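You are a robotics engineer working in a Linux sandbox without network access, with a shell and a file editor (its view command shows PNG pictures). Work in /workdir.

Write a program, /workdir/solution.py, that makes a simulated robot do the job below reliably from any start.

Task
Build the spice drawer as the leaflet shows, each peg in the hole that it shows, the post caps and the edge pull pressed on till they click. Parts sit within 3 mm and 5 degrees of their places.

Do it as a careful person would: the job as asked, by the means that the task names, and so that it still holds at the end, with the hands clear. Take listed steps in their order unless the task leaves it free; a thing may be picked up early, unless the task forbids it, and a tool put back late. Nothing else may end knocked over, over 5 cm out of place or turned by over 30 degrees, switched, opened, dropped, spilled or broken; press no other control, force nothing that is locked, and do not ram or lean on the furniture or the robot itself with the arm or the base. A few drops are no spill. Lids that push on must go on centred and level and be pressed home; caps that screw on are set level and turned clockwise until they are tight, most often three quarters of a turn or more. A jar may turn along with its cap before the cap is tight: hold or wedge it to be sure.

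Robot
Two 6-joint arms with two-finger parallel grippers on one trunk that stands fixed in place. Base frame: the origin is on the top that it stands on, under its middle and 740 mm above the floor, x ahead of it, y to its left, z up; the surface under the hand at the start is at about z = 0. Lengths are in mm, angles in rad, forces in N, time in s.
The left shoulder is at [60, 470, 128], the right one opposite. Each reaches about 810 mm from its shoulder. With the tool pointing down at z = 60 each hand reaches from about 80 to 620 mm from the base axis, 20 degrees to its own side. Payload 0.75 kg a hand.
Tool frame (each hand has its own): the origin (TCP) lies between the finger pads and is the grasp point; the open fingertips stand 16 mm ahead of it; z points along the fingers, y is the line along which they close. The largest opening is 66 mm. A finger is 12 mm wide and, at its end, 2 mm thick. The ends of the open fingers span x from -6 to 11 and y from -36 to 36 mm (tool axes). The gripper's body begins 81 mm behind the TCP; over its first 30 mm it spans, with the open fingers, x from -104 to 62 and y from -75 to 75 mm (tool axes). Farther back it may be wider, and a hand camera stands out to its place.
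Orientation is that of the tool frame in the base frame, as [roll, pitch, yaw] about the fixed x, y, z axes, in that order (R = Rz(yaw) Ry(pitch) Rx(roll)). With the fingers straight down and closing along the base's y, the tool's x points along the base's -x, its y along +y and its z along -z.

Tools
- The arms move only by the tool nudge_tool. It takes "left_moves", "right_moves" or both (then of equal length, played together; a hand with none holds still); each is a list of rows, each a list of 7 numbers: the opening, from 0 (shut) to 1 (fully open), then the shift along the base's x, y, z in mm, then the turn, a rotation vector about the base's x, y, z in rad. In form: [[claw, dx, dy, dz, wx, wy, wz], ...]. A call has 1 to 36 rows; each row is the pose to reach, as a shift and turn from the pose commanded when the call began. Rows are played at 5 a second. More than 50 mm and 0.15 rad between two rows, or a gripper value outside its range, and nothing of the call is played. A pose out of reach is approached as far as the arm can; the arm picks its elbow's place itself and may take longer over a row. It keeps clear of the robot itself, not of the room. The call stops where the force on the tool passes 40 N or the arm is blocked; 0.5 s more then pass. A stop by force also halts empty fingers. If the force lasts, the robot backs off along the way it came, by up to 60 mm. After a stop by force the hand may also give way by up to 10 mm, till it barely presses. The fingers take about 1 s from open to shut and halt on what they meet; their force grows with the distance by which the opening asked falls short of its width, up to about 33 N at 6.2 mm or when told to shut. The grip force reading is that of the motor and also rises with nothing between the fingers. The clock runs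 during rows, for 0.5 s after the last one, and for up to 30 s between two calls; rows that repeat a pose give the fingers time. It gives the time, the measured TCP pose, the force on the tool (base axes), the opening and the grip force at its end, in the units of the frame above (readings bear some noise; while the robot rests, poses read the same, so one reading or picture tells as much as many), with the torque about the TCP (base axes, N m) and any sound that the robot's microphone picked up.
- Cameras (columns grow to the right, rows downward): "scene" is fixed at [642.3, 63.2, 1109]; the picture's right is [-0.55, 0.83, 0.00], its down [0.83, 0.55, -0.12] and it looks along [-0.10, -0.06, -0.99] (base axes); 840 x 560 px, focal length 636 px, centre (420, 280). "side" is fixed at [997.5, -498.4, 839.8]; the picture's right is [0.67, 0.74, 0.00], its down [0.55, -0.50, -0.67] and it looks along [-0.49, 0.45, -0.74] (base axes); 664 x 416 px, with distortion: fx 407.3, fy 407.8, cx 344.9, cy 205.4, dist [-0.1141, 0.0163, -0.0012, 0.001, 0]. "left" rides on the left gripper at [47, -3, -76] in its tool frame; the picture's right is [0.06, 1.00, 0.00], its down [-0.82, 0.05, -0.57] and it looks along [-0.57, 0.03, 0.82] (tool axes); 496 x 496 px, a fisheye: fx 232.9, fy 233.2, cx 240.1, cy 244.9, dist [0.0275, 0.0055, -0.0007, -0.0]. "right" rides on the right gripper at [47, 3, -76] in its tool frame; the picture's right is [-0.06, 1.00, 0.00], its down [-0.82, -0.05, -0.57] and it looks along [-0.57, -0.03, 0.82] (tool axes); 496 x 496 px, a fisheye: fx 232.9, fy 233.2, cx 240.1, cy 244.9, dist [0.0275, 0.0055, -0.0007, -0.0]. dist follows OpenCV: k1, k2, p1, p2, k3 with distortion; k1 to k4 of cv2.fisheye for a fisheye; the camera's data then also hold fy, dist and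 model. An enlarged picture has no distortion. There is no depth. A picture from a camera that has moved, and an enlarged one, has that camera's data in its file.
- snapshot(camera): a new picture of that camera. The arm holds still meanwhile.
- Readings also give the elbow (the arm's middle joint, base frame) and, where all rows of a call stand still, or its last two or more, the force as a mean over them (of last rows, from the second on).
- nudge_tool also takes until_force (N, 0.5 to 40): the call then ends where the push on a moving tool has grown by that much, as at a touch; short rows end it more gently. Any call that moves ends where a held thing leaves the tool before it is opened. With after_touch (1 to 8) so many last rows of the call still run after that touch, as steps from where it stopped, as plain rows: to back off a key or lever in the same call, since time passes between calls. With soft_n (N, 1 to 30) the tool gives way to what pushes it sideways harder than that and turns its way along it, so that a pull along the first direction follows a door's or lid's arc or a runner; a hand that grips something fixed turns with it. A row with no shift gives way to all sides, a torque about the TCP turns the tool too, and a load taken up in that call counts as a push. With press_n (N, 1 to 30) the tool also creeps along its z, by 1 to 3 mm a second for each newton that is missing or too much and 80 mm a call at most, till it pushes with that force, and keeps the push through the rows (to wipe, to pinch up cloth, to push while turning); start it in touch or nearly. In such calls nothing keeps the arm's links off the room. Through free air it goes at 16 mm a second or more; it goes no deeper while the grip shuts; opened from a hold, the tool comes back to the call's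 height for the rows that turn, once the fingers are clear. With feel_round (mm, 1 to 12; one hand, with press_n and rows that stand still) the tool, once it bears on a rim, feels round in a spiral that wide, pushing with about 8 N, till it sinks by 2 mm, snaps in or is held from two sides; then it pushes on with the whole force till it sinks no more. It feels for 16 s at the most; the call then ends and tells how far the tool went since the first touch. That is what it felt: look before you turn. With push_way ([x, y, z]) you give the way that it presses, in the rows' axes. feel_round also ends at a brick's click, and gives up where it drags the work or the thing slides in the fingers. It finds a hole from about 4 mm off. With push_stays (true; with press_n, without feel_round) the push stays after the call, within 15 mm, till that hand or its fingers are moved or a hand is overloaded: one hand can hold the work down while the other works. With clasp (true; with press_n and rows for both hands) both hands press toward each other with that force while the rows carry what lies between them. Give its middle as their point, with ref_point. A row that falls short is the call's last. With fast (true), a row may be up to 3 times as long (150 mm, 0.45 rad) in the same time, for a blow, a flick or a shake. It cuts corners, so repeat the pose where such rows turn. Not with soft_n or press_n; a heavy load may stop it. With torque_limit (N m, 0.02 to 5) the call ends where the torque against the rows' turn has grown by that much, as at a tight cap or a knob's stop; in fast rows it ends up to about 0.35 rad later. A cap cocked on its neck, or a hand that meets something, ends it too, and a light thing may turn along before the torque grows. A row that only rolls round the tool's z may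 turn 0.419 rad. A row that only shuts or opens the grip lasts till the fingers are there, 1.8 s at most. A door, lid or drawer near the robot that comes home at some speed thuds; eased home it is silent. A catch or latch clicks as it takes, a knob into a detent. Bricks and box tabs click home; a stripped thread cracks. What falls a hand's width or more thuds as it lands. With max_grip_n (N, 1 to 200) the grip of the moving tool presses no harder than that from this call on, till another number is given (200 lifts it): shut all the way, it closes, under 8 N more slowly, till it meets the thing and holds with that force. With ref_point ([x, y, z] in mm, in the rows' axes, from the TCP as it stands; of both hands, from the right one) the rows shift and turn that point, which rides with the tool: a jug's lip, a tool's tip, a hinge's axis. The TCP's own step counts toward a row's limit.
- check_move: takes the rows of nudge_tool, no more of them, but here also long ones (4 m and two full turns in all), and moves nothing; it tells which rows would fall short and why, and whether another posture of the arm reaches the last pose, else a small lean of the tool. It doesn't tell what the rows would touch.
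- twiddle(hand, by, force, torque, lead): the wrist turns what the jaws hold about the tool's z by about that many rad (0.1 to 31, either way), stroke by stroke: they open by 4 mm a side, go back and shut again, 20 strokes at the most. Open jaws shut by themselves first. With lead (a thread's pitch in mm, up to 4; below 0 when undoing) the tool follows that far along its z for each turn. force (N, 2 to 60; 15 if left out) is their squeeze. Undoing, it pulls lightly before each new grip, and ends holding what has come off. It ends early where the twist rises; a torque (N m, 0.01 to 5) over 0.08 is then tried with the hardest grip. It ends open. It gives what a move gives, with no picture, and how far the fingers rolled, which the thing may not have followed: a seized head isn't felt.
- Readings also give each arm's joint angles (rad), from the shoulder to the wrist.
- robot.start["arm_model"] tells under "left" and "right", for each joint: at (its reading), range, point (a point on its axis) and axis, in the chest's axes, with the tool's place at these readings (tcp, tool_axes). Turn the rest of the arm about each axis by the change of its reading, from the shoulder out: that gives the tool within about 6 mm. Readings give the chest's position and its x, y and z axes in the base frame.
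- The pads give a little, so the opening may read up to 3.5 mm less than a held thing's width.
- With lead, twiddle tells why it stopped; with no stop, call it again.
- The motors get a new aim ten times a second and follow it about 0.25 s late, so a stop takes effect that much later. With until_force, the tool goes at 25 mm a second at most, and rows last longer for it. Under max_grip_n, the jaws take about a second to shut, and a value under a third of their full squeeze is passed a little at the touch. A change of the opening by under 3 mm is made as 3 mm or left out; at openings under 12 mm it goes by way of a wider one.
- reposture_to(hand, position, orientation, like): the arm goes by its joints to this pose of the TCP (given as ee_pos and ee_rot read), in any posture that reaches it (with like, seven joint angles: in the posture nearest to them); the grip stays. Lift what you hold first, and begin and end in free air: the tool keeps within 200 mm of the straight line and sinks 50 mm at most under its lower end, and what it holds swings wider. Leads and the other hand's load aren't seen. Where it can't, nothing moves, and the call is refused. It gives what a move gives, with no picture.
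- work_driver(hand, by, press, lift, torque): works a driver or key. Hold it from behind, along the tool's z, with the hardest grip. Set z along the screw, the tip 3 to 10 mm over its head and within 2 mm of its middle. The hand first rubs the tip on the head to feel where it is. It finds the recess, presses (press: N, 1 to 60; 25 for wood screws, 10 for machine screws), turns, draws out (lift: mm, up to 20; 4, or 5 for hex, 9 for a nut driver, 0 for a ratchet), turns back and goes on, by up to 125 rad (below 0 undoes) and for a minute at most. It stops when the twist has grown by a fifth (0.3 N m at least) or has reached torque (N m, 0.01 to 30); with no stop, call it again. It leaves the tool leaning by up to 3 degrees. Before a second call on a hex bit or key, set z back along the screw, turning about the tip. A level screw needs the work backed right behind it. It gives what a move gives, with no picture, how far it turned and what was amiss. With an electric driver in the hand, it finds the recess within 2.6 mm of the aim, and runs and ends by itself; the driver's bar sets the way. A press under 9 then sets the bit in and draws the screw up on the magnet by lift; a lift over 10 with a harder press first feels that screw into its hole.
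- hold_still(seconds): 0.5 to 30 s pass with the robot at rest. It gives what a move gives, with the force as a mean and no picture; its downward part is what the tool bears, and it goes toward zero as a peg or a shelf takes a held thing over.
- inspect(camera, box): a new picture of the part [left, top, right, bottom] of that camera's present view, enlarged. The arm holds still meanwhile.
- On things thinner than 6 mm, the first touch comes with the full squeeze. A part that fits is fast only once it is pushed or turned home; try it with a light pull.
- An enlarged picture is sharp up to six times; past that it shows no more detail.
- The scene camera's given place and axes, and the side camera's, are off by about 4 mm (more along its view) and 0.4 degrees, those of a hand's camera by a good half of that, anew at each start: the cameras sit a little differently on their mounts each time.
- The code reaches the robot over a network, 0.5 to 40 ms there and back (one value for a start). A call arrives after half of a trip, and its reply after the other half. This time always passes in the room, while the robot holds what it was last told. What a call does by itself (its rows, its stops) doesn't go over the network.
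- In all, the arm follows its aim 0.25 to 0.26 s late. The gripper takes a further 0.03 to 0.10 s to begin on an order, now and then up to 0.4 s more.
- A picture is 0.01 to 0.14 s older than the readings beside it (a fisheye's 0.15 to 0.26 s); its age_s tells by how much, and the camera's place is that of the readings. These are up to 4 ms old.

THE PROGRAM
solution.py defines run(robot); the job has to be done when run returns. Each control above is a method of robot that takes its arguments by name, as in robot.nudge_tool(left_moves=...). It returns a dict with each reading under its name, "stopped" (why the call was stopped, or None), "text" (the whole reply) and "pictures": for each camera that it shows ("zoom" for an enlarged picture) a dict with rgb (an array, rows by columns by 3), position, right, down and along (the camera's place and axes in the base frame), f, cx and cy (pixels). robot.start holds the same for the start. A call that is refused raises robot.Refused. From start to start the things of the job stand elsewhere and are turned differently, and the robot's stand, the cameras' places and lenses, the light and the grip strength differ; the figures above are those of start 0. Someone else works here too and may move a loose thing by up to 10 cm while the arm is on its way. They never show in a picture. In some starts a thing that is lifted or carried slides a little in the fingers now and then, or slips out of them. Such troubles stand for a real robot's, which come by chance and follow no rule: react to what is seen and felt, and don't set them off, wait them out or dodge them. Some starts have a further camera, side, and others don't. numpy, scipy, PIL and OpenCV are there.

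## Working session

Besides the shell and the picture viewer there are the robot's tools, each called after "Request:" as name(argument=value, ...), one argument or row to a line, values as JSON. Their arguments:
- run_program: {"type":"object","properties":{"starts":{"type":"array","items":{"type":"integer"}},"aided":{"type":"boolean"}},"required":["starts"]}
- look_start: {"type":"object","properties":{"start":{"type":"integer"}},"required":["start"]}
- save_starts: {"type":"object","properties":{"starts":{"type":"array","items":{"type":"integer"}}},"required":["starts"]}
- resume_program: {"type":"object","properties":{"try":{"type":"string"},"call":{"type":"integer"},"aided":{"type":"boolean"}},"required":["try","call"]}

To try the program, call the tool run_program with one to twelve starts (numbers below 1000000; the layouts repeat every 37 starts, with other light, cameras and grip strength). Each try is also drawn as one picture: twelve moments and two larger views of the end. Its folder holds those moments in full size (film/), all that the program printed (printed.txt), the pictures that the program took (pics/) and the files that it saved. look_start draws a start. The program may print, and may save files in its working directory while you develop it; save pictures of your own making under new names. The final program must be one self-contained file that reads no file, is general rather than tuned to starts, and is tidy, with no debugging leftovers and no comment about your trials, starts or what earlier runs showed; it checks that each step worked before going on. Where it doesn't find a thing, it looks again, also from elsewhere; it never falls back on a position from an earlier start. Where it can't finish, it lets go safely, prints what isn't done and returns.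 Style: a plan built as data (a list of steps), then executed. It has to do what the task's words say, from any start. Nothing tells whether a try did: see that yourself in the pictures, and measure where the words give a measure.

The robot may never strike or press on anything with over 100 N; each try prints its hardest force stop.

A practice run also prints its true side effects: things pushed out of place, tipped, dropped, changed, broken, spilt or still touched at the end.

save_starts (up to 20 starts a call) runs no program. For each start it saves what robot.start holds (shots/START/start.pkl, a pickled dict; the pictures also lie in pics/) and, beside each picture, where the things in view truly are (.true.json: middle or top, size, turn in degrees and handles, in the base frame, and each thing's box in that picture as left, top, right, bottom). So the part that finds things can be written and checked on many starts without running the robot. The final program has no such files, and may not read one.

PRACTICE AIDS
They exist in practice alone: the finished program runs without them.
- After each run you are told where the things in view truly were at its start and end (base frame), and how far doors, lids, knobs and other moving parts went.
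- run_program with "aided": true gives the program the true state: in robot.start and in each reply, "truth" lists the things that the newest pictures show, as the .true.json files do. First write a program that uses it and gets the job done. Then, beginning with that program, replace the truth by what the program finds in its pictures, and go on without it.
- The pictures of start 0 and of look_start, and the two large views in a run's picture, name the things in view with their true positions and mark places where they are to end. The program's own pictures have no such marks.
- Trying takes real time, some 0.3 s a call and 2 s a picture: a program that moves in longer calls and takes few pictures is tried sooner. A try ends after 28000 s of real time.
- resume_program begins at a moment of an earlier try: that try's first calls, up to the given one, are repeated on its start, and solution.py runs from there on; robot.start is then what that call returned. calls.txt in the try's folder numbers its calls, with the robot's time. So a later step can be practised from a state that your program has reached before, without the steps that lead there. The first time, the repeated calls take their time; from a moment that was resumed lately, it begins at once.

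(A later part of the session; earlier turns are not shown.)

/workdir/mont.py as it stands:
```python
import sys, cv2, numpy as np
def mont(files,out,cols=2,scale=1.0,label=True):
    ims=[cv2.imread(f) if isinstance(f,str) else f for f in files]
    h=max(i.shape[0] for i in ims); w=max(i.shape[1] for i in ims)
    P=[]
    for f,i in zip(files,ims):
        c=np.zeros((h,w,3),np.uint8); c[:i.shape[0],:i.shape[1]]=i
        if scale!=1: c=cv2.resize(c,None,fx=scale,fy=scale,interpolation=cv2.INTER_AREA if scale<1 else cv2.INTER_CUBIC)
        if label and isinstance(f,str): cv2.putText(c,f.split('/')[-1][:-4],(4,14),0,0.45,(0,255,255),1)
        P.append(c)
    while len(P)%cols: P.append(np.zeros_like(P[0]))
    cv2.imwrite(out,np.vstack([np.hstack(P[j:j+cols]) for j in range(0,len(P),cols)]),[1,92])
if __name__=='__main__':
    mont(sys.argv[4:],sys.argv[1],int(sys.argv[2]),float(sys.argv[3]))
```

```bash
cd /workdir && ls && wc -l src/*.py exp/*.py dev.py && cat src/geo.py src/cam.py
```

```text
__pycache__
b.sh
be.sh
dev.py
exp
last
mont.py
pics
py
runs
shots
solution.py
src
start0
v
  165 src/arm.py
   97 src/cam.py
  122 src/find.py
  205 src/fit.py
  146 src/geo.py
  151 src/shapes.py
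   82 exp/base.py
   21 exp/e1.py
   14 exp/e2.py
   19 exp/e3.py
   20 exp/e4.py
   27 exp/e5.py
   23 exp/e6.py
   30 exp/e7.py
   34 exp/e8.py
   20 exp/e9.py
    9 exp/s1.py
   89 dev.py
 1274 total
import time

import cv2
import numpy as np
from scipy import ndimage
from scipy.spatial.transform import Rotation

# ---------------------------------------------------------------- poses

UP = np.array([0.0, 0.0, 1.0])
DEG = np.pi / 180


def unit(v):
    v = np.asarray(v, float)
    return v / np.linalg.norm(v)


def turn(vector):
    return cv2.Rodrigues(np.asarray(vector, float))[0]


def turn_vector(R):
    return Rotation.from_matrix(R).as_rotvec()


def rot_x(a):
    return turn([a, 0, 0])


def rot_y(a):
    return turn([0, a, 0])


def rot_z(a):
    return turn([0, 0, a])


def pose(p=(0, 0, 0), R=None):
    T = np.eye(4)
    T[:3, 3] = p
    if R is not None:
        T[:3, :3] = R
    return T


def flat_pose(x, y, z, yaw):
    return pose((x, y, z), rot_z(yaw))


def inv(T):
    return pose(-T[:3, :3].T @ T[:3, 3], T[:3, :3].T)


def squared_up(T):
    u, _, vt = np.linalg.svd(T[:3, :3])
    return pose(T[:3, 3], u @ vt)


def apply(T, points):
    return np.asarray(points, float) @ T[:3, :3].T + T[:3, 3]


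def shifted(T, d):
    return pose(T[:3, 3] + d, T[:3, :3])


def small_pose(d):
    return pose(d[:3], turn(d[3:]))


def as_vector(T):
    return np.r_[T[:3, 3], turn_vector(T[:3, :3])]


def yaw_of(T):
    return np.arctan2(T[1, 0], T[0, 0])


def wrap(a, period=2 * np.pi):
    return (a + period / 2) % period - period / 2


def gap(A, B):
    """Distance and angle between two poses."""
    return np.linalg.norm(A[:3, 3] - B[:3, 3]), np.linalg.norm(turn_vector(A[:3, :3].T @ B[:3, :3]))


def blend(A, B, s):
    w = turn_vector(B[:3, :3] @ A[:3, :3].T)
    return pose(A[:3, 3] + s * (B[:3, 3] - A[:3, 3]), turn(s * w) @ A[:3, :3])


def tool_pose(point, heading, pitch, roll=0.0):
    """The tool at a point, leaning from straight down by pitch so that it points along heading."""
    return pose(point, rot_z(heading) @ rot_y(np.pi - pitch) @ rot_z(roll))


# ---------------------------------------------------------------- arm kinematics

SHOULDER = {"left": np.array([60.0, 470.0, 128.0]), "right": np.array([60.0, -470.0, 128.0])}
UPPER_ARM, FOREARM, HAND_LENGTH, ELBOW_SET = np.hypot(300, 59.55), 300.0, 199.7, np.arctan2(59.55, 300)
JOINT_LOW = np.array([-3.0, -1.75, 0.25, -3.0, -1.78, -3.0])
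JOINT_HIGH = np.array([3.0, 1.2, 3.05, 3.0, 2.15, 3.0])


def arm_frames(hand, q):
    """The frames of the six joints and of the tool."""
    waist = pose(SHOULDER[hand], rot_z(q[0]))
    upper = waist @ pose(R=rot_y(q[1] + ELBOW_SET))
    elbow = upper @ pose((0, 0, UPPER_ARM), rot_y(q[2] - ELBOW_SET))
    fore = elbow @ pose((0, 0, FOREARM), rot_z(q[3]))
    wrist = fore @ pose(R=rot_y(q[4]))
    tool = wrist @ pose((0, 0, HAND_LENGTH), rot_z(q[5]))
    return waist, upper, elbow, fore, wrist, tool


def forward(hand, q):
    return arm_frames(hand, q)[-1]


def stretch(hand, T):
    """Distance from the shoulder to the wrist with the tool at T."""
    return np.linalg.norm(T[:3, 3] - HAND_LENGTH * T[:3, 2] - SHOULDER[hand])


def joints(hand, T, like=(0, 0, 0, 0, 1, 0)):
    """Joint angles for a tool pose, with the wrist as in like; a pose too far away gives the straight arm."""
    d = T[:3, 3] - HAND_LENGTH * T[:3, 2] - SHOULDER[hand]
    waist = np.arctan2(d[1], d[0])
    bend = np.arccos(np.clip((d @ d - UPPER_ARM ** 2 - FOREARM ** 2) / (2 * UPPER_ARM * FOREARM), -1, 1))
    upper = np.arctan2(np.hypot(d[0], d[1]), d[2]) - np.arctan2(FOREARM * np.sin(bend), UPPER_ARM + FOREARM * np.cos(bend))
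    W = (rot_z(waist) @ rot_y(upper + bend)).T @ T[:3, :3]
    wrist = np.array([np.arctan2(W[1, 2], W[0, 2]), np.arccos(np.clip(W[2, 2], -1, 1)), np.arctan2(W[2, 1], -W[2, 0])])
    flipped = wrap(wrist * [1, -1, 1] + [np.pi, 0, np.pi])
    if np.abs(flipped - like[3:]).sum() < np.abs(wrist - like[3:]).sum():
        wrist = flipped
    return np.r_[waist, upper - ELBOW_SET, bend + ELBOW_SET, wrist]


def jacobian(hand, q):
    """Shift and turn of the tool, in base axes, for each joint."""
    frames = arm_frames(hand, q)
    tip = frames[-1][:3, 3]
    axes = [F[:3, k] for F, k in zip(frames, (2, 1, 1, 2, 1, 2))]
    return np.array([np.r_[np.cross(a, tip - F[:3, 3]), a] for a, F in zip(axes, frames)]).T


# ---------------------------------------------------------------- pictures

class View:
    """One picture with its lens; T is the pose given for its camera (x right, y down, z ahead)."""

    def __init__(self, picture):
        self.rgb = np.ascontiguousarray(picture["rgb"][..., :3])
        self.f, self.cx, self.cy = picture["f"], picture["cx"], picture["cy"]
        self.fy = picture.get("fy", self.f)
        self.fisheye = picture.get("model") == "fisheye"
        self.dist = np.asarray(picture["dist"], float) if "dist" in picture else None
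        self.T = squared_up(pose(picture["position"], np.array([picture[k] for k in ("right", "down", "along")], float).T))
        self.height, self.width = self.rgb.shape[:2]
        self.cache = {}

    def project(self, X):
        """Pixel indices of points given in the camera's frame."""
        X = np.asarray(X, float)
        if self.fisheye:
            r = np.maximum(np.hypot(X[..., 0], X[..., 1]), 1e-9)
            a = np.arctan2(r, X[..., 2])
            k = self.dist
            s = a * (1 + a ** 2 * (k[0] + a ** 2 * (k[1] + a ** 2 * (k[2] + a ** 2 * k[3])))) / r
            x, y = X[..., 0] * s, X[..., 1] * s
        else:
            z = np.maximum(X[..., 2], 1e-3)
            x, y = X[..., 0] / z, X[..., 1] / z
            if self.dist is not None:
                k1, k2, p1, p2, k3 = self.dist
                r2 = np.minimum(x * x + y * y, 2.0)
                s = 1 + r2 * (k1 + r2 * (k2 + r2 * k3))
                x, y = x * s + 2 * p1 * x * y + p2 * (r2 + 2 * x * x), y * s + p1 * (r2 + 2 * y * y) + 2 * p2 * x * y
        return np.stack([self.f * x + self.cx - 0.5, self.fy * y + self.cy - 0.5], -1)

    def rays(self, uv):
        """Directions, in the camera's frame, of pixel indices."""
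        uv = np.asarray(uv, float)
        x, y = (uv[..., 0] + 0.5 - self.cx) / self.f, (uv[..., 1] + 0.5 - self.cy) / self.fy
        if not self.fisheye:
            return np.stack([x, y, np.ones_like(x)], -1)
        r = np.maximum(np.hypot(x, y), 1e-9)
        a, k = r.copy(), self.dist
        for _ in range(6):
            a = r / (1 + a ** 2 * (k[0] + a ** 2 * (k[1] + a ** 2 * (k[2] + a ** 2 * k[3]))))
        return np.stack([x / r * np.sin(a), y / r * np.sin(a), np.cos(a)], -1)

    def inside(self, uv, margin=0):
        ok = ((uv[..., 0] >= margin) & (uv[..., 0] <= self.width - 1 - margin)
              & (uv[..., 1] >= margin) & (uv[..., 1] <= self.height - 1 - margin))
        if self.fisheye:
            ok &= np.hypot(uv[..., 0] - self.cx, uv[..., 1] - self.cy) < 1.04 * self.f - margin
        return ok

    def smooth(self, sigma):
        """The picture blurred, on a scale on which steps in dark and in light parts weigh alike."""
        if sigma not in self.cache:
            self.cache[sigma] = cv2.GaussianBlur(np.log(self.rgb.astype(np.float32) + 25), (0, 0), sigma)
        return self.cache[sigma]

    @property
    def tint(self):
        """Red and blue against green, and lightness, all as logarithms."""
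        if "tint" not in self.cache:
            light = np.log(cv2.GaussianBlur(self.rgb, (0, 0), 0.8).astype(np.float32) + 4)
            self.cache["tint"] = np.stack([light[..., 0] - light[..., 1], light[..., 2] - light[..., 1], light[..., 1]], -1)
        return self.cache["tint"]

    def on_level(self, camera, uv, z):
        """The point at height z that a pixel shows."""
        ray = camera[:3, :3] @ self.rays(uv)
        return camera[:3, 3] + ray * (z - camera[2, 3]) / min(ray[2], -1e-6)

    def box_round(self, camera, points, most=6.0):
        """The box to enlarge so as to see the points."""
        uv = self.project(apply(inv(camera), points))
        size = np.array([self.width, self.height], float)
        half = size / 2 * np.clip(1.15 * (np.ptp(uv, axis=0) / size).max(), 1 / most, 1)
        middle = np.clip((uv.min(0) + uv.max(0)) / 2, half, size - half)
        return np.r_[middle - half, middle + half]


def sample(image, uv):
    """Values of an image at pixel indices of any shape."""
    flat = np.asarray(uv, np.float32).reshape(-1, 2)
    count = len(flat)
    flat = np.vstack([flat, np.zeros((-count % 512 or (512 if count == 0 else 0), 2), np.float32)]).reshape(-1, 512, 2)
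    out = cv2.remap(image, flat, None, cv2.INTER_LINEAR, borderMode=cv2.BORDER_REPLICATE)
    return out.reshape((-1,) + image.shape[2:])[:count].reshape(np.shape(uv)[:-1] + image.shape[2:])


def plan_view(view, camera, frame, xs, ys, z=0.0):
    """The plane at height z of a frame as a map: rows follow xs, columns follow ys."""
    grid = np.stack(np.broadcast_arrays(xs[:, None], ys[None, :], z), -1)
    uv = view.project(apply(inv(camera) @ frame, grid))
    return sample(view.rgb, uv), view.inside(uv)
```

```bash
cd /workdir && cat src/shapes.py src/fit.py
```

```text
# ---------------------------------------------------------------- shapes

def box(x0, x1, y0, y1, z0, z1):
    return [[min(x0, x1), min(y0, y1), min(z0, z1)], [max(x0, x1), max(y0, y1), max(z0, z1)]]


def square(half, z0, z1, x=0.0, y=0.0):
    return box(x - half, x + half, y - half, y + half, z0, z1)


def corners_of(b):
    return np.array([(x, y, z) for x in np.array(b)[:, 0] for y in np.array(b)[:, 1] for z in np.array(b)[:, 2]])


def skin_of(b, spacing):
    """Points all over the faces of a box."""
    ticks = [np.linspace(low, high, int(np.ceil((high - low) / spacing)) + 1) for low, high in np.array(b).T]
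    P = np.stack(np.meshgrid(*ticks), -1).reshape(-1, 3)
    return P[((P == b[0]) | (P == b[1])).any(1)]


class Shape:
    """A solid of boxes and upright rods (radius, z0, z1), with round (x, y, z, r) and square (x, y, z, half) holes."""

    def __init__(self, boxes=(), rods=(), round_holes=(), square_holes=(), spacing=1.0, floor=-np.inf):
        self.boxes, self.rods = np.array(boxes, float).reshape(-1, 2, 3), list(rods)
        self.spacing, self.floor = spacing, floor
        lines = [self._box_edges()]
        for x, y, z, r in list(round_holes) + [(0, 0, z, r) for r, z0, z1 in rods for z in (z0, z1)]:
            a = np.arange(0, 2 * np.pi, min(spacing / r, 0.4))
            lines.append((np.c_[x + r * np.cos(a), y + r * np.sin(a), z + 0 * a], np.c_[-np.sin(a), np.cos(a), 0 * a]))
        for x, y, z, h in square_holes:
            t = np.linspace(-0.8 * h, 0.8 * h, max(5, int(2 * h / spacing)))
            for k in range(4):
                R = rot_z(k * np.pi / 2)
                lines.append((np.c_[t, h + 0 * t, 0 * t] @ R.T + [x, y, z], np.tile(R[:, 0], (len(t), 1))))
        P, D = (np.vstack(p) for p in zip(*lines))
        self.points, self.directions = P[P[:, 2] > floor], D[P[:, 2] > floor]
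        self.blocks = np.array(list(self.boxes) + [square(r, z0, z1) for r, z0, z1 in rods])
        self.rounding = np.array([0.0] * len(self.boxes) + [r for r, _, _ in rods])
        self.bounds = np.array([self.blocks.min((0, 1)), self.blocks.max((0, 1))])
        ring = np.exp(1j * np.arange(12) * np.pi / 6)
        self.hulls = [corners_of(b) for b in self.boxes]
        self.hulls += [np.array([(r * p.real, r * p.imag, z) for p in ring for z in (z0, z1)]) for r, z0, z1 in rods]
        self.corners, self.middle = np.vstack(self.hulls), self.bounds.mean(0)

    def contains(self, P):
        inside = ((P[:, None] > self.boxes[:, 0]) & (P[:, None] < self.boxes[:, 1])).all(2).any(1)
        for r, z0, z1 in self.rods:
            inside |= (np.hypot(P[:, 0], P[:, 1]) < r) & (P[:, 2] > z0) & (P[:, 2] < z1)
        return inside

    def _box_edges(self):
        points, directions, E = [np.zeros((0, 3))], [np.zeros((0, 3))], np.eye(3)
        for corners in self.boxes:
            for k in range(3):
                i, j = (k + 1) % 3, (k + 2) % 3
                count = max(1, int((corners[1, k] - corners[0, k]) / self.spacing))
                t = corners[0, k] + (np.arange(count) + 0.5) / count * (corners[1, k] - corners[0, k])
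                for a in corners[:, i]:
                    for b in corners[:, j]:
                        P = t[:, None] * E[k] + a * E[i] + b * E[j]
                        filled = sum(self.contains(P + 0.02 * (s * E[i] + u * E[j])).astype(int) for s in (-1, 1) for u in (-1, 1))
                        points.append(P[filled == 1])
                        directions.append(np.tile(E[k], ((filled == 1).sum(), 1)))
        return np.vstack(points), np.vstack(directions)

    def edges(self, eye):
        """Points on the edges, and on the rods' outlines as seen from eye, with their directions and spacing."""
        P, D = [self.points], [self.directions]
        for r, z0, z1 in self.rods:
            z = np.arange(max(z0, self.floor) + 0.5, z1, self.spacing)
            spread = np.arccos(min(1.0, r / max(np.hypot(eye[0], eye[1]), 1e-6)))
            for a in np.arctan2(eye[1], eye[0]) + np.array([-spread, spread]):
                P.append(np.c_[r * np.cos(a) + 0 * z, r * np.sin(a) + 0 * z, z])
                D.append(np.tile(UP, (len(z), 1)))
        return np.vstack(P), np.vstack(D), np.full(sum(map(len, P)), self.spacing)

    def hides(self, eye, P):
        """Which points the shape hides from eye."""
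        d = P - eye
        d[np.abs(d) < 1e-9] = 1e-9
        hidden = np.zeros(len(P), bool)

        def crosses(boxes, d):
            a, b = (boxes[None, :, 0] + 0.03 - eye) / d[:, None], (boxes[None, :, 1] - 0.03 - eye) / d[:, None]
            return (np.maximum(np.minimum(a, b).max(2), 0) < np.minimum(np.maximum(a, b).min(2), 1)).any(1)

        near = crosses(self.bounds[None], d)
        d = d[near]
        if len(d):
            hit = crosses(self.boxes, d) if len(self.boxes) else np.zeros(len(d), bool)
            for r, z0, z1 in self.rods:
                a, b = (d[:, :2] ** 2).sum(1), d[:, :2] @ eye[:2]
                root = np.sqrt(np.maximum(b * b - a * (eye[:2] @ eye[:2] - (r - 0.05) ** 2), 0))
                s, u = (z0 + 0.03 - eye[2]) / d[:, 2], (z1 - 0.03 - eye[2]) / d[:, 2]
                hit |= np.maximum((-b - root) / a, np.maximum(np.minimum(s, u), 0)) < np.minimum((-b + root) / a, np.minimum(np.maximum(s, u), 1))
            hidden[near] = hit
        return hidden


class Group:
    """Shapes that move as one, each at its pose in the group's frame."""

    def __init__(self, members):
        self.members = [(shape, T, inv(T)) for shape, T in members]
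        self.hulls = [apply(T, hull) for shape, T in members for hull in shape.hulls]
        self.corners = np.vstack(self.hulls)
        self.middle = (self.corners.min(0) + self.corners.max(0)) / 2

    def edges(self, eye):
        parts = [(T, *shape.edges(apply(back, eye))) for shape, T, back in self.members]
        return (np.vstack([apply(T, P) for T, P, _, _ in parts]), np.vstack([D @ T[:3, :3].T for T, _, D, _ in parts]),
                np.concatenate([spacing for _, _, _, spacing in parts]))

    def hides(self, eye, P):
        return np.any([shape.hides(apply(back, eye), apply(back, P)) for shape, _, back in self.members], 0)


def panel(length, height, ribs=()):
    return Shape([box(-length / 2, length / 2, -3, 3, 0, height)] + rib_pairs(ribs, 3))


def rib_pairs(places, face):
    return [box(x + d - 2, x + d + 2, face, face + 5, 0.5, RIB_HEIGHT) for x in places for d in (-5.5, 5.5)]


RIB_HEIGHT, POST_HEIGHT, NOTCH_HEIGHT = 52.0, 80.0, 67.5
BOARD_TOP, TRAY_TOP, RACK_TOP = 22.0, 19.0, 9.0
SOCKETS = [(x, y) for x in (-108, 108) for y in (-128, 128)]
HOLES = [(x, y) for x in (-66, -22, 22, 66) for y in (30, 64, 98)]
TRAY_ROW = (-81, -27, 27, 81)

BOTTOM = Shape([box(-120, 120, -140, 140, -14, 0)], round_holes=[(x, y, 0, 4.75) for x, y in HOLES],
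               square_holes=[(x, y, 0, 6.3) for x, y in SOCKETS], floor=-0.5)
TRAY = Shape([box(-135, 135, -110, 110, -14, 0)], round_holes=[(-30, y, 0, 4.75) for y in TRAY_ROW], floor=-0.5)
RACK = Shape([box(-175, 125, -110, 110, -9, 0)] + [box(x + s * d, x + s * (d + 8), y - 19, y + 19, 0, 20) for y in (-73, 73) for s in (-1, 1)
                                                    for x, d in [(-150, 9)] + [(x, 4) for x in (-100, -50, 0, 50, 100)]], floor=-0.5)
LEAFLET = Shape([box(-3, 0, -210, 210, 0, 300)], spacing=2.0)
PEG = Shape(rods=[(9, 0, 53.7), (7.6, 53.7, 55), (4.5, -11.6, 0)], spacing=0.5)
POST = Shape([box(-5, 11, -11, 5, 0, 80), box(-11, -5, -11, -3.5, 0, 80), box(-11, -3.5, 3.5, 11, 0, 80), box(3.5, 11, 5, 11, 0, 80),
              square(5.7, -13.7, 0)], spacing=0.5)
CAP = Shape([square(13.8, -7.8, 3.8)], spacing=0.5)
PULL = Shape([box(-11.4, 30.6, -40, 40, 0, 2.5), box(-11.4, -8.4, -40, 40, -9, 0), box(8.4, 11.4, -40, 40, -9, 0),
              box(27.6, 30.6, -40, 40, -5, 0)], spacing=0.5)
FRONT = Shape([box(-116.5, 116.5, -8, 8, 0, NOTCH_HEIGHT), box(-116.5, -41, -8, 8, NOTCH_HEIGHT, 70), box(41, 116.5, -8, 8, NOTCH_HEIGHT, 70),
               box(-122.5, 122.5, -3, 3, 0, 65)] + rib_pairs([0], 8))
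BACK, RIBBED, PLAIN = panel(245, 70, [0]), panel(205, 70, [-35, 35]), panel(205, 70)
LONG, SHORT = panel(204, 54, [-37.5, 32.5]), panel(121, 54)


# ---------------------------------------------------------------- fitting shapes to pictures

class Body:
    """A shape at a pose. sigma, if given, frees the pose in a fit: its spread along and about the axes of pivot."""

    def __init__(self, shape, T, sigma=None, used=True, pivot=np.eye(4), riding=False):
        self.shape, self.T, self.used, self.pivot, self.riding = shape, squared_up(T), used, squared_up(pivot), riding
        self.sigma = None if sigma is None else np.r_[sigma[:3], np.array(sigma[3:]) * DEG]
        self.score, self.count, self.spread = 0.0, 0, None

    def moved(self, d):
        return squared_up(self.T @ self.pivot @ small_pose(d) @ inv(self.pivot))

    def offset(self, start):
        return as_vector(inv(start @ self.pivot) @ self.T @ self.pivot)


class Sight:
    """Pictures from one camera pose and the bodies in them. A riding body's pose is in the camera's frame."""

    def __init__(self, views, camera, bodies):
        self.views, self.camera, self.bodies = views, camera, bodies

    def in_camera(self, body):
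        return body.T if body.riding else inv(self.camera.T) @ body.T

    def outline(self, body, view, spacing=4.0):
        """The body's edge points that this view should show, and their directions, in the body's frame."""
        C = self.in_camera(body)
        P, D, pitch = body.shape.edges(inv(C)[:3, 3])
        X = apply(C, P)
        uv = view.project(X)
        along = np.linalg.norm(view.project(X + 0.5 * D @ C[:3, :3].T) - uv, axis=1) * 2
        keep = view.inside(uv, 4) & (X[:, 2] > 10) & (along * np.linalg.norm(X, axis=1) > 0.15 * view.f)
        keep &= (np.arange(len(P)) * 0.618034) % 1 < along * pitch / spacing
        P, D, X = P[keep], D[keep], X[keep]
        seen = np.ones(len(P), bool)
        for other in self.bodies:
            B = inv(self.in_camera(other))
            if seen.any():
                seen[seen] = ~other.shape.hides(B[:3, 3], apply(B, X[seen]))
        return P[seen], D[seen]

    def normals(self, body, view, P, D):
        C = self.in_camera(body)
        X = apply(C, P)
        uv = view.project(X)
        t = view.project(X + 0.2 * D @ C[:3, :3].T) - uv
        t /= np.maximum(np.linalg.norm(t, axis=1, keepdims=True), 1e-9)
        return X, uv, np.c_[-t[:, 1], t[:, 0]]

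    @staticmethod
    def steps(view, uv, n, reach):
        """For each point the three clearest steps in colour across its edge: offsets in pixels and strengths."""
        s = np.arange(-reach - 2, reach + 2.1, 0.5 if reach < 5 else 1.0)
        t = np.c_[n[:, 1], -n[:, 0]]
        at = uv[:, None, None] + s[None, :, None, None] * n[:, None, None] + np.array([-2, 0, 2])[None, None, :, None] * t[:, None, None]
        profile = sample(view.smooth(0.9), at).mean(2)
        k = int(round(1 / (s[1] - s[0])))
        g = np.linalg.norm(profile[:, 2 * k:] - profile[:, :-2 * k], axis=2)
        a, b, c = g[:, :-2], g[:, 1:-1], g[:, 2:]
        peak = np.where((b > a) & (b >= c), b, 0)
        place = s[k + 1:-k - 1] + (s[1] - s[0]) * 0.5 * (a - c) / np.minimum(a - 2 * b + c, -1e-9) * (peak > 0)
        best = np.argsort(-peak, 1)[:, :3]
        return np.take_along_axis(place, best, 1), np.take_along_axis(peak, best, 1)

    def refine(self, reaches=(10, 6, 3, 2), starts=None):
        """Moves the free poses till the edges lie on the steps in the pictures; gives the share that does."""
        free = [b for b in [self.camera] + self.bodies if b.sigma is not None]
        starts = starts or [b.T.copy() for b in free]
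        slot = {id(b): slice(6 * i, 6 * i + 6) for i, b in enumerate(free)}
        used = [b for b in self.bodies if b.used]
        prior = np.concatenate([1 / b.sigma ** 2 for b in free]) if free else np.zeros(0)
        H = np.diag(prior)
        for reach in reaches:
            matches = []
            for body in used:
                for view in self.views:
                    P, D = self.outline(body, view)
                    if len(P):
                        _, uv, n = self.normals(body, view, P, D)
                        matches.append((body, view, P, uv, n) + self.steps(view, uv, n, reach))
            for width in (0.6 * reach, 0.45 * reach, 0.35 * reach) if free else ():
                H = np.diag(prior)
                g = -prior * np.concatenate([b.offset(s) for b, s in zip(free, starts)])
                for body, view, P, uv, n, place, strength in matches:
                    C = self.in_camera(body)
                    X = apply(C, P)
                    now = view.project(X)
                    miss = place - ((now - uv) * n).sum(1)[:, None]
                    like = np.clip((strength - FAINT) / (CLEAR - FAINT), 0, 1) * (1 + np.minimum(strength, 0.3)) / (1 + (miss / width) ** 2) ** 2
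                    pick = like.argmax(1)[:, None]
                    w, r = np.take_along_axis(like, pick, 1)[:, 0] / EDGE_NOISE ** 2, np.take_along_axis(miss, pick, 1)[:, 0]
                    G = np.stack([((view.project(X + 0.05 * e) - now) * n).sum(1) / 0.05 for e in np.eye(3)], 1)
                    J = np.zeros((len(P), len(prior)))
                    if id(body) in slot:
                        A = G @ (C @ body.pivot)[:3, :3]
                        J[:, slot[id(body)]] = np.c_[A, np.cross(apply(inv(body.pivot), P), A)]
                    if id(self.camera) in slot and not body.riding:
                        J[:, slot[id(self.camera)]] = -np.c_[G, np.cross(X, G)]
                    H += (J.T * w) @ J
                    g += (J.T * w) @ r
                step = np.linalg.solve(H, g)
                for b in free:
                    b.T = b.moved(step[slot[id(b)]])
        covariance = np.linalg.inv(H) if free else None
        for b in free:
            b.spread = covariance[slot[id(b)], slot[id(b)]]
        return self.rate()

    def rate(self):
        """Gives each body the share of its edge points that lie on a step, and returns that share over all."""
        good = total = 0
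        for body in self.bodies:
            hits = np.zeros(0)
            for view in self.views if body.used else ():
                P, D = self.outline(body, view)
                if len(P):
                    place, strength = self.steps(view, *self.normals(body, view, P, D)[1:], 3)
                    hits = np.r_[hits, (np.clip((strength - FAINT) / (CLEAR - FAINT), 0, 1) * np.exp(-(place / 1.5) ** 2)).max(1)]
            body.score, body.count = (hits.mean() if len(hits) else 0.0), len(hits)
            good, total = good + hits.sum(), total + len(hits)
        return good / max(total, 1)

    def search(self, mover, offsets, view, bodies, slack=2, keep=3, apart=1.0):
        """The few poses of mover, out of many offsets from its pose, at which the bodies' edges lie best on the picture's."""
        X, bins = [], []
        for body in bodies:
            P, D = self.outline(body, view, 6.0)
            x, _, n = self.normals(body, view, P, D)
            X.append(x)
            bins.append(np.round(np.arctan2(n[:, 1], n[:, 0]) / (np.pi / 8)).astype(int) % 8)
        X, bins = np.vstack(X), np.concatenate(bins)
        if len(X) < 8:
            return []
        some = np.linspace(0, len(X) - 1, min(len(X), 260)).astype(int)
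        X, bins, maps = X[some], bins[some], edge_maps(view, slack)
        R, t = Rotation.from_rotvec(offsets[:, 3:]).as_matrix(), offsets[:, :3]
        F = mover.pivot if mover is self.camera else self.in_camera(mover) @ mover.pivot
        Y = apply(inv(F), X)
        score = np.zeros(len(offsets))
        for i in range(0, len(offsets), 1500):
            r, d = R[i:i + 1500], t[i:i + 1500, None]
            Z = (Y - d) @ r if mover is self.camera else Y @ r.transpose(0, 2, 1) + d
            uv = np.round(view.project(apply(F, Z))).astype(int)
            value = maps[bins, np.clip(uv[..., 1], 0, view.height - 1), np.clip(uv[..., 0], 0, view.width - 1)]
            score[i:i + 1500] = np.where(view.inside(uv), value, 0.15).mean(1)
        scale = np.maximum(np.abs(offsets).max(0), 1e-9)
        score *= 1 - 0.08 * ((offsets / scale) ** 2).max(1)
        found, centre = [], view.project(X[::10])
        for i in np.argsort(-score)[:300]:
            Z = (Y[::10] - t[i]) @ R[i] if mover is self.camera else Y[::10] @ R[i].T + t[i]
            flow = view.project(apply(F, Z)) - centre
            if all(np.abs(flow - other).max() > apart * (3 * slack + 2) for _, other in found):
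                found.append((mover.moved(offsets[i]), flow))
                if len(found) == keep:
                    break
        return [T for T, _ in found]

    def best_of(self, mover, poses, reaches=(8, 4, 2), judge=None):
        """Refines from each of the poses for mover and keeps the best outcome."""
        free = [b for b in [self.camera] + self.bodies if b.sigma is not None]
        starts, best = [b.T.copy() for b in free], None
        for T in poses or [mover.T]:
            for b, s in zip(free, starts):
                b.T = s.copy()
            mover.T = T.copy()
            share = self.refine(reaches, starts)
            share = judge() if judge else share
            if best is None or share > best[0]:
                best = share, [(b.T, b.spread) for b in free]
        for b, (T, spread) in zip(free, best[1]):
            b.T, b.spread = T, spread
        self.rate()
        return best[0]


FAINT, CLEAR, EDGE_NOISE = 0.02, 0.07, 2.0


def edge_maps(view, slack):
    """For eight directions, how clear an edge facing that way is within slack pixels of each pixel."""
    key = ("edges", slack)
    if key not in view.cache:
        image = view.smooth(1.1)
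        gx, gy = cv2.Sobel(image, cv2.CV_32F, 1, 0, ksize=1), cv2.Sobel(image, cv2.CV_32F, 0, 1, ksize=1)
        xx, xy, yy = (gx * gx).sum(2), (gx * gy).sum(2), (gy * gy).sum(2)
        disc = cv2.getStructuringElement(cv2.MORPH_ELLIPSE, (2 * slack + 1, 2 * slack + 1))
        maps = []
        for a in np.arange(8) * np.pi / 8:
            c, s = np.float32(np.cos(a)), np.float32(np.sin(a))
            across = np.sqrt(np.maximum(c * c * xx + 2 * c * s * xy + s * s * yy, 0))
            along = np.sqrt(np.maximum(s * s * xx - 2 * c * s * xy + c * c * yy, 0))
            clear = np.clip((across - 2 * along - FAINT) / (1.5 * CLEAR), 0, 1)
            maps.append(cv2.GaussianBlur(cv2.dilate(clear, disc), (0, 0), 0.4 * slack + 0.3))
        view.cache[key] = np.array(maps)
    return view.cache[key]


def offset_grid(*axes):
    """All offsets on a grid; each axis is 0 or (reach, step), in mm for the first three and degrees for the rest."""
    ticks = [np.zeros(1) if a == 0 else np.arange(-np.ceil(a[0] / a[1]), np.ceil(a[0] / a[1]) + 0.5) * a[1] for a in axes]
    return np.stack(np.meshgrid(*ticks), -1).reshape(-1, 6) * [1, 1, 1, DEG, DEG, DEG]
```

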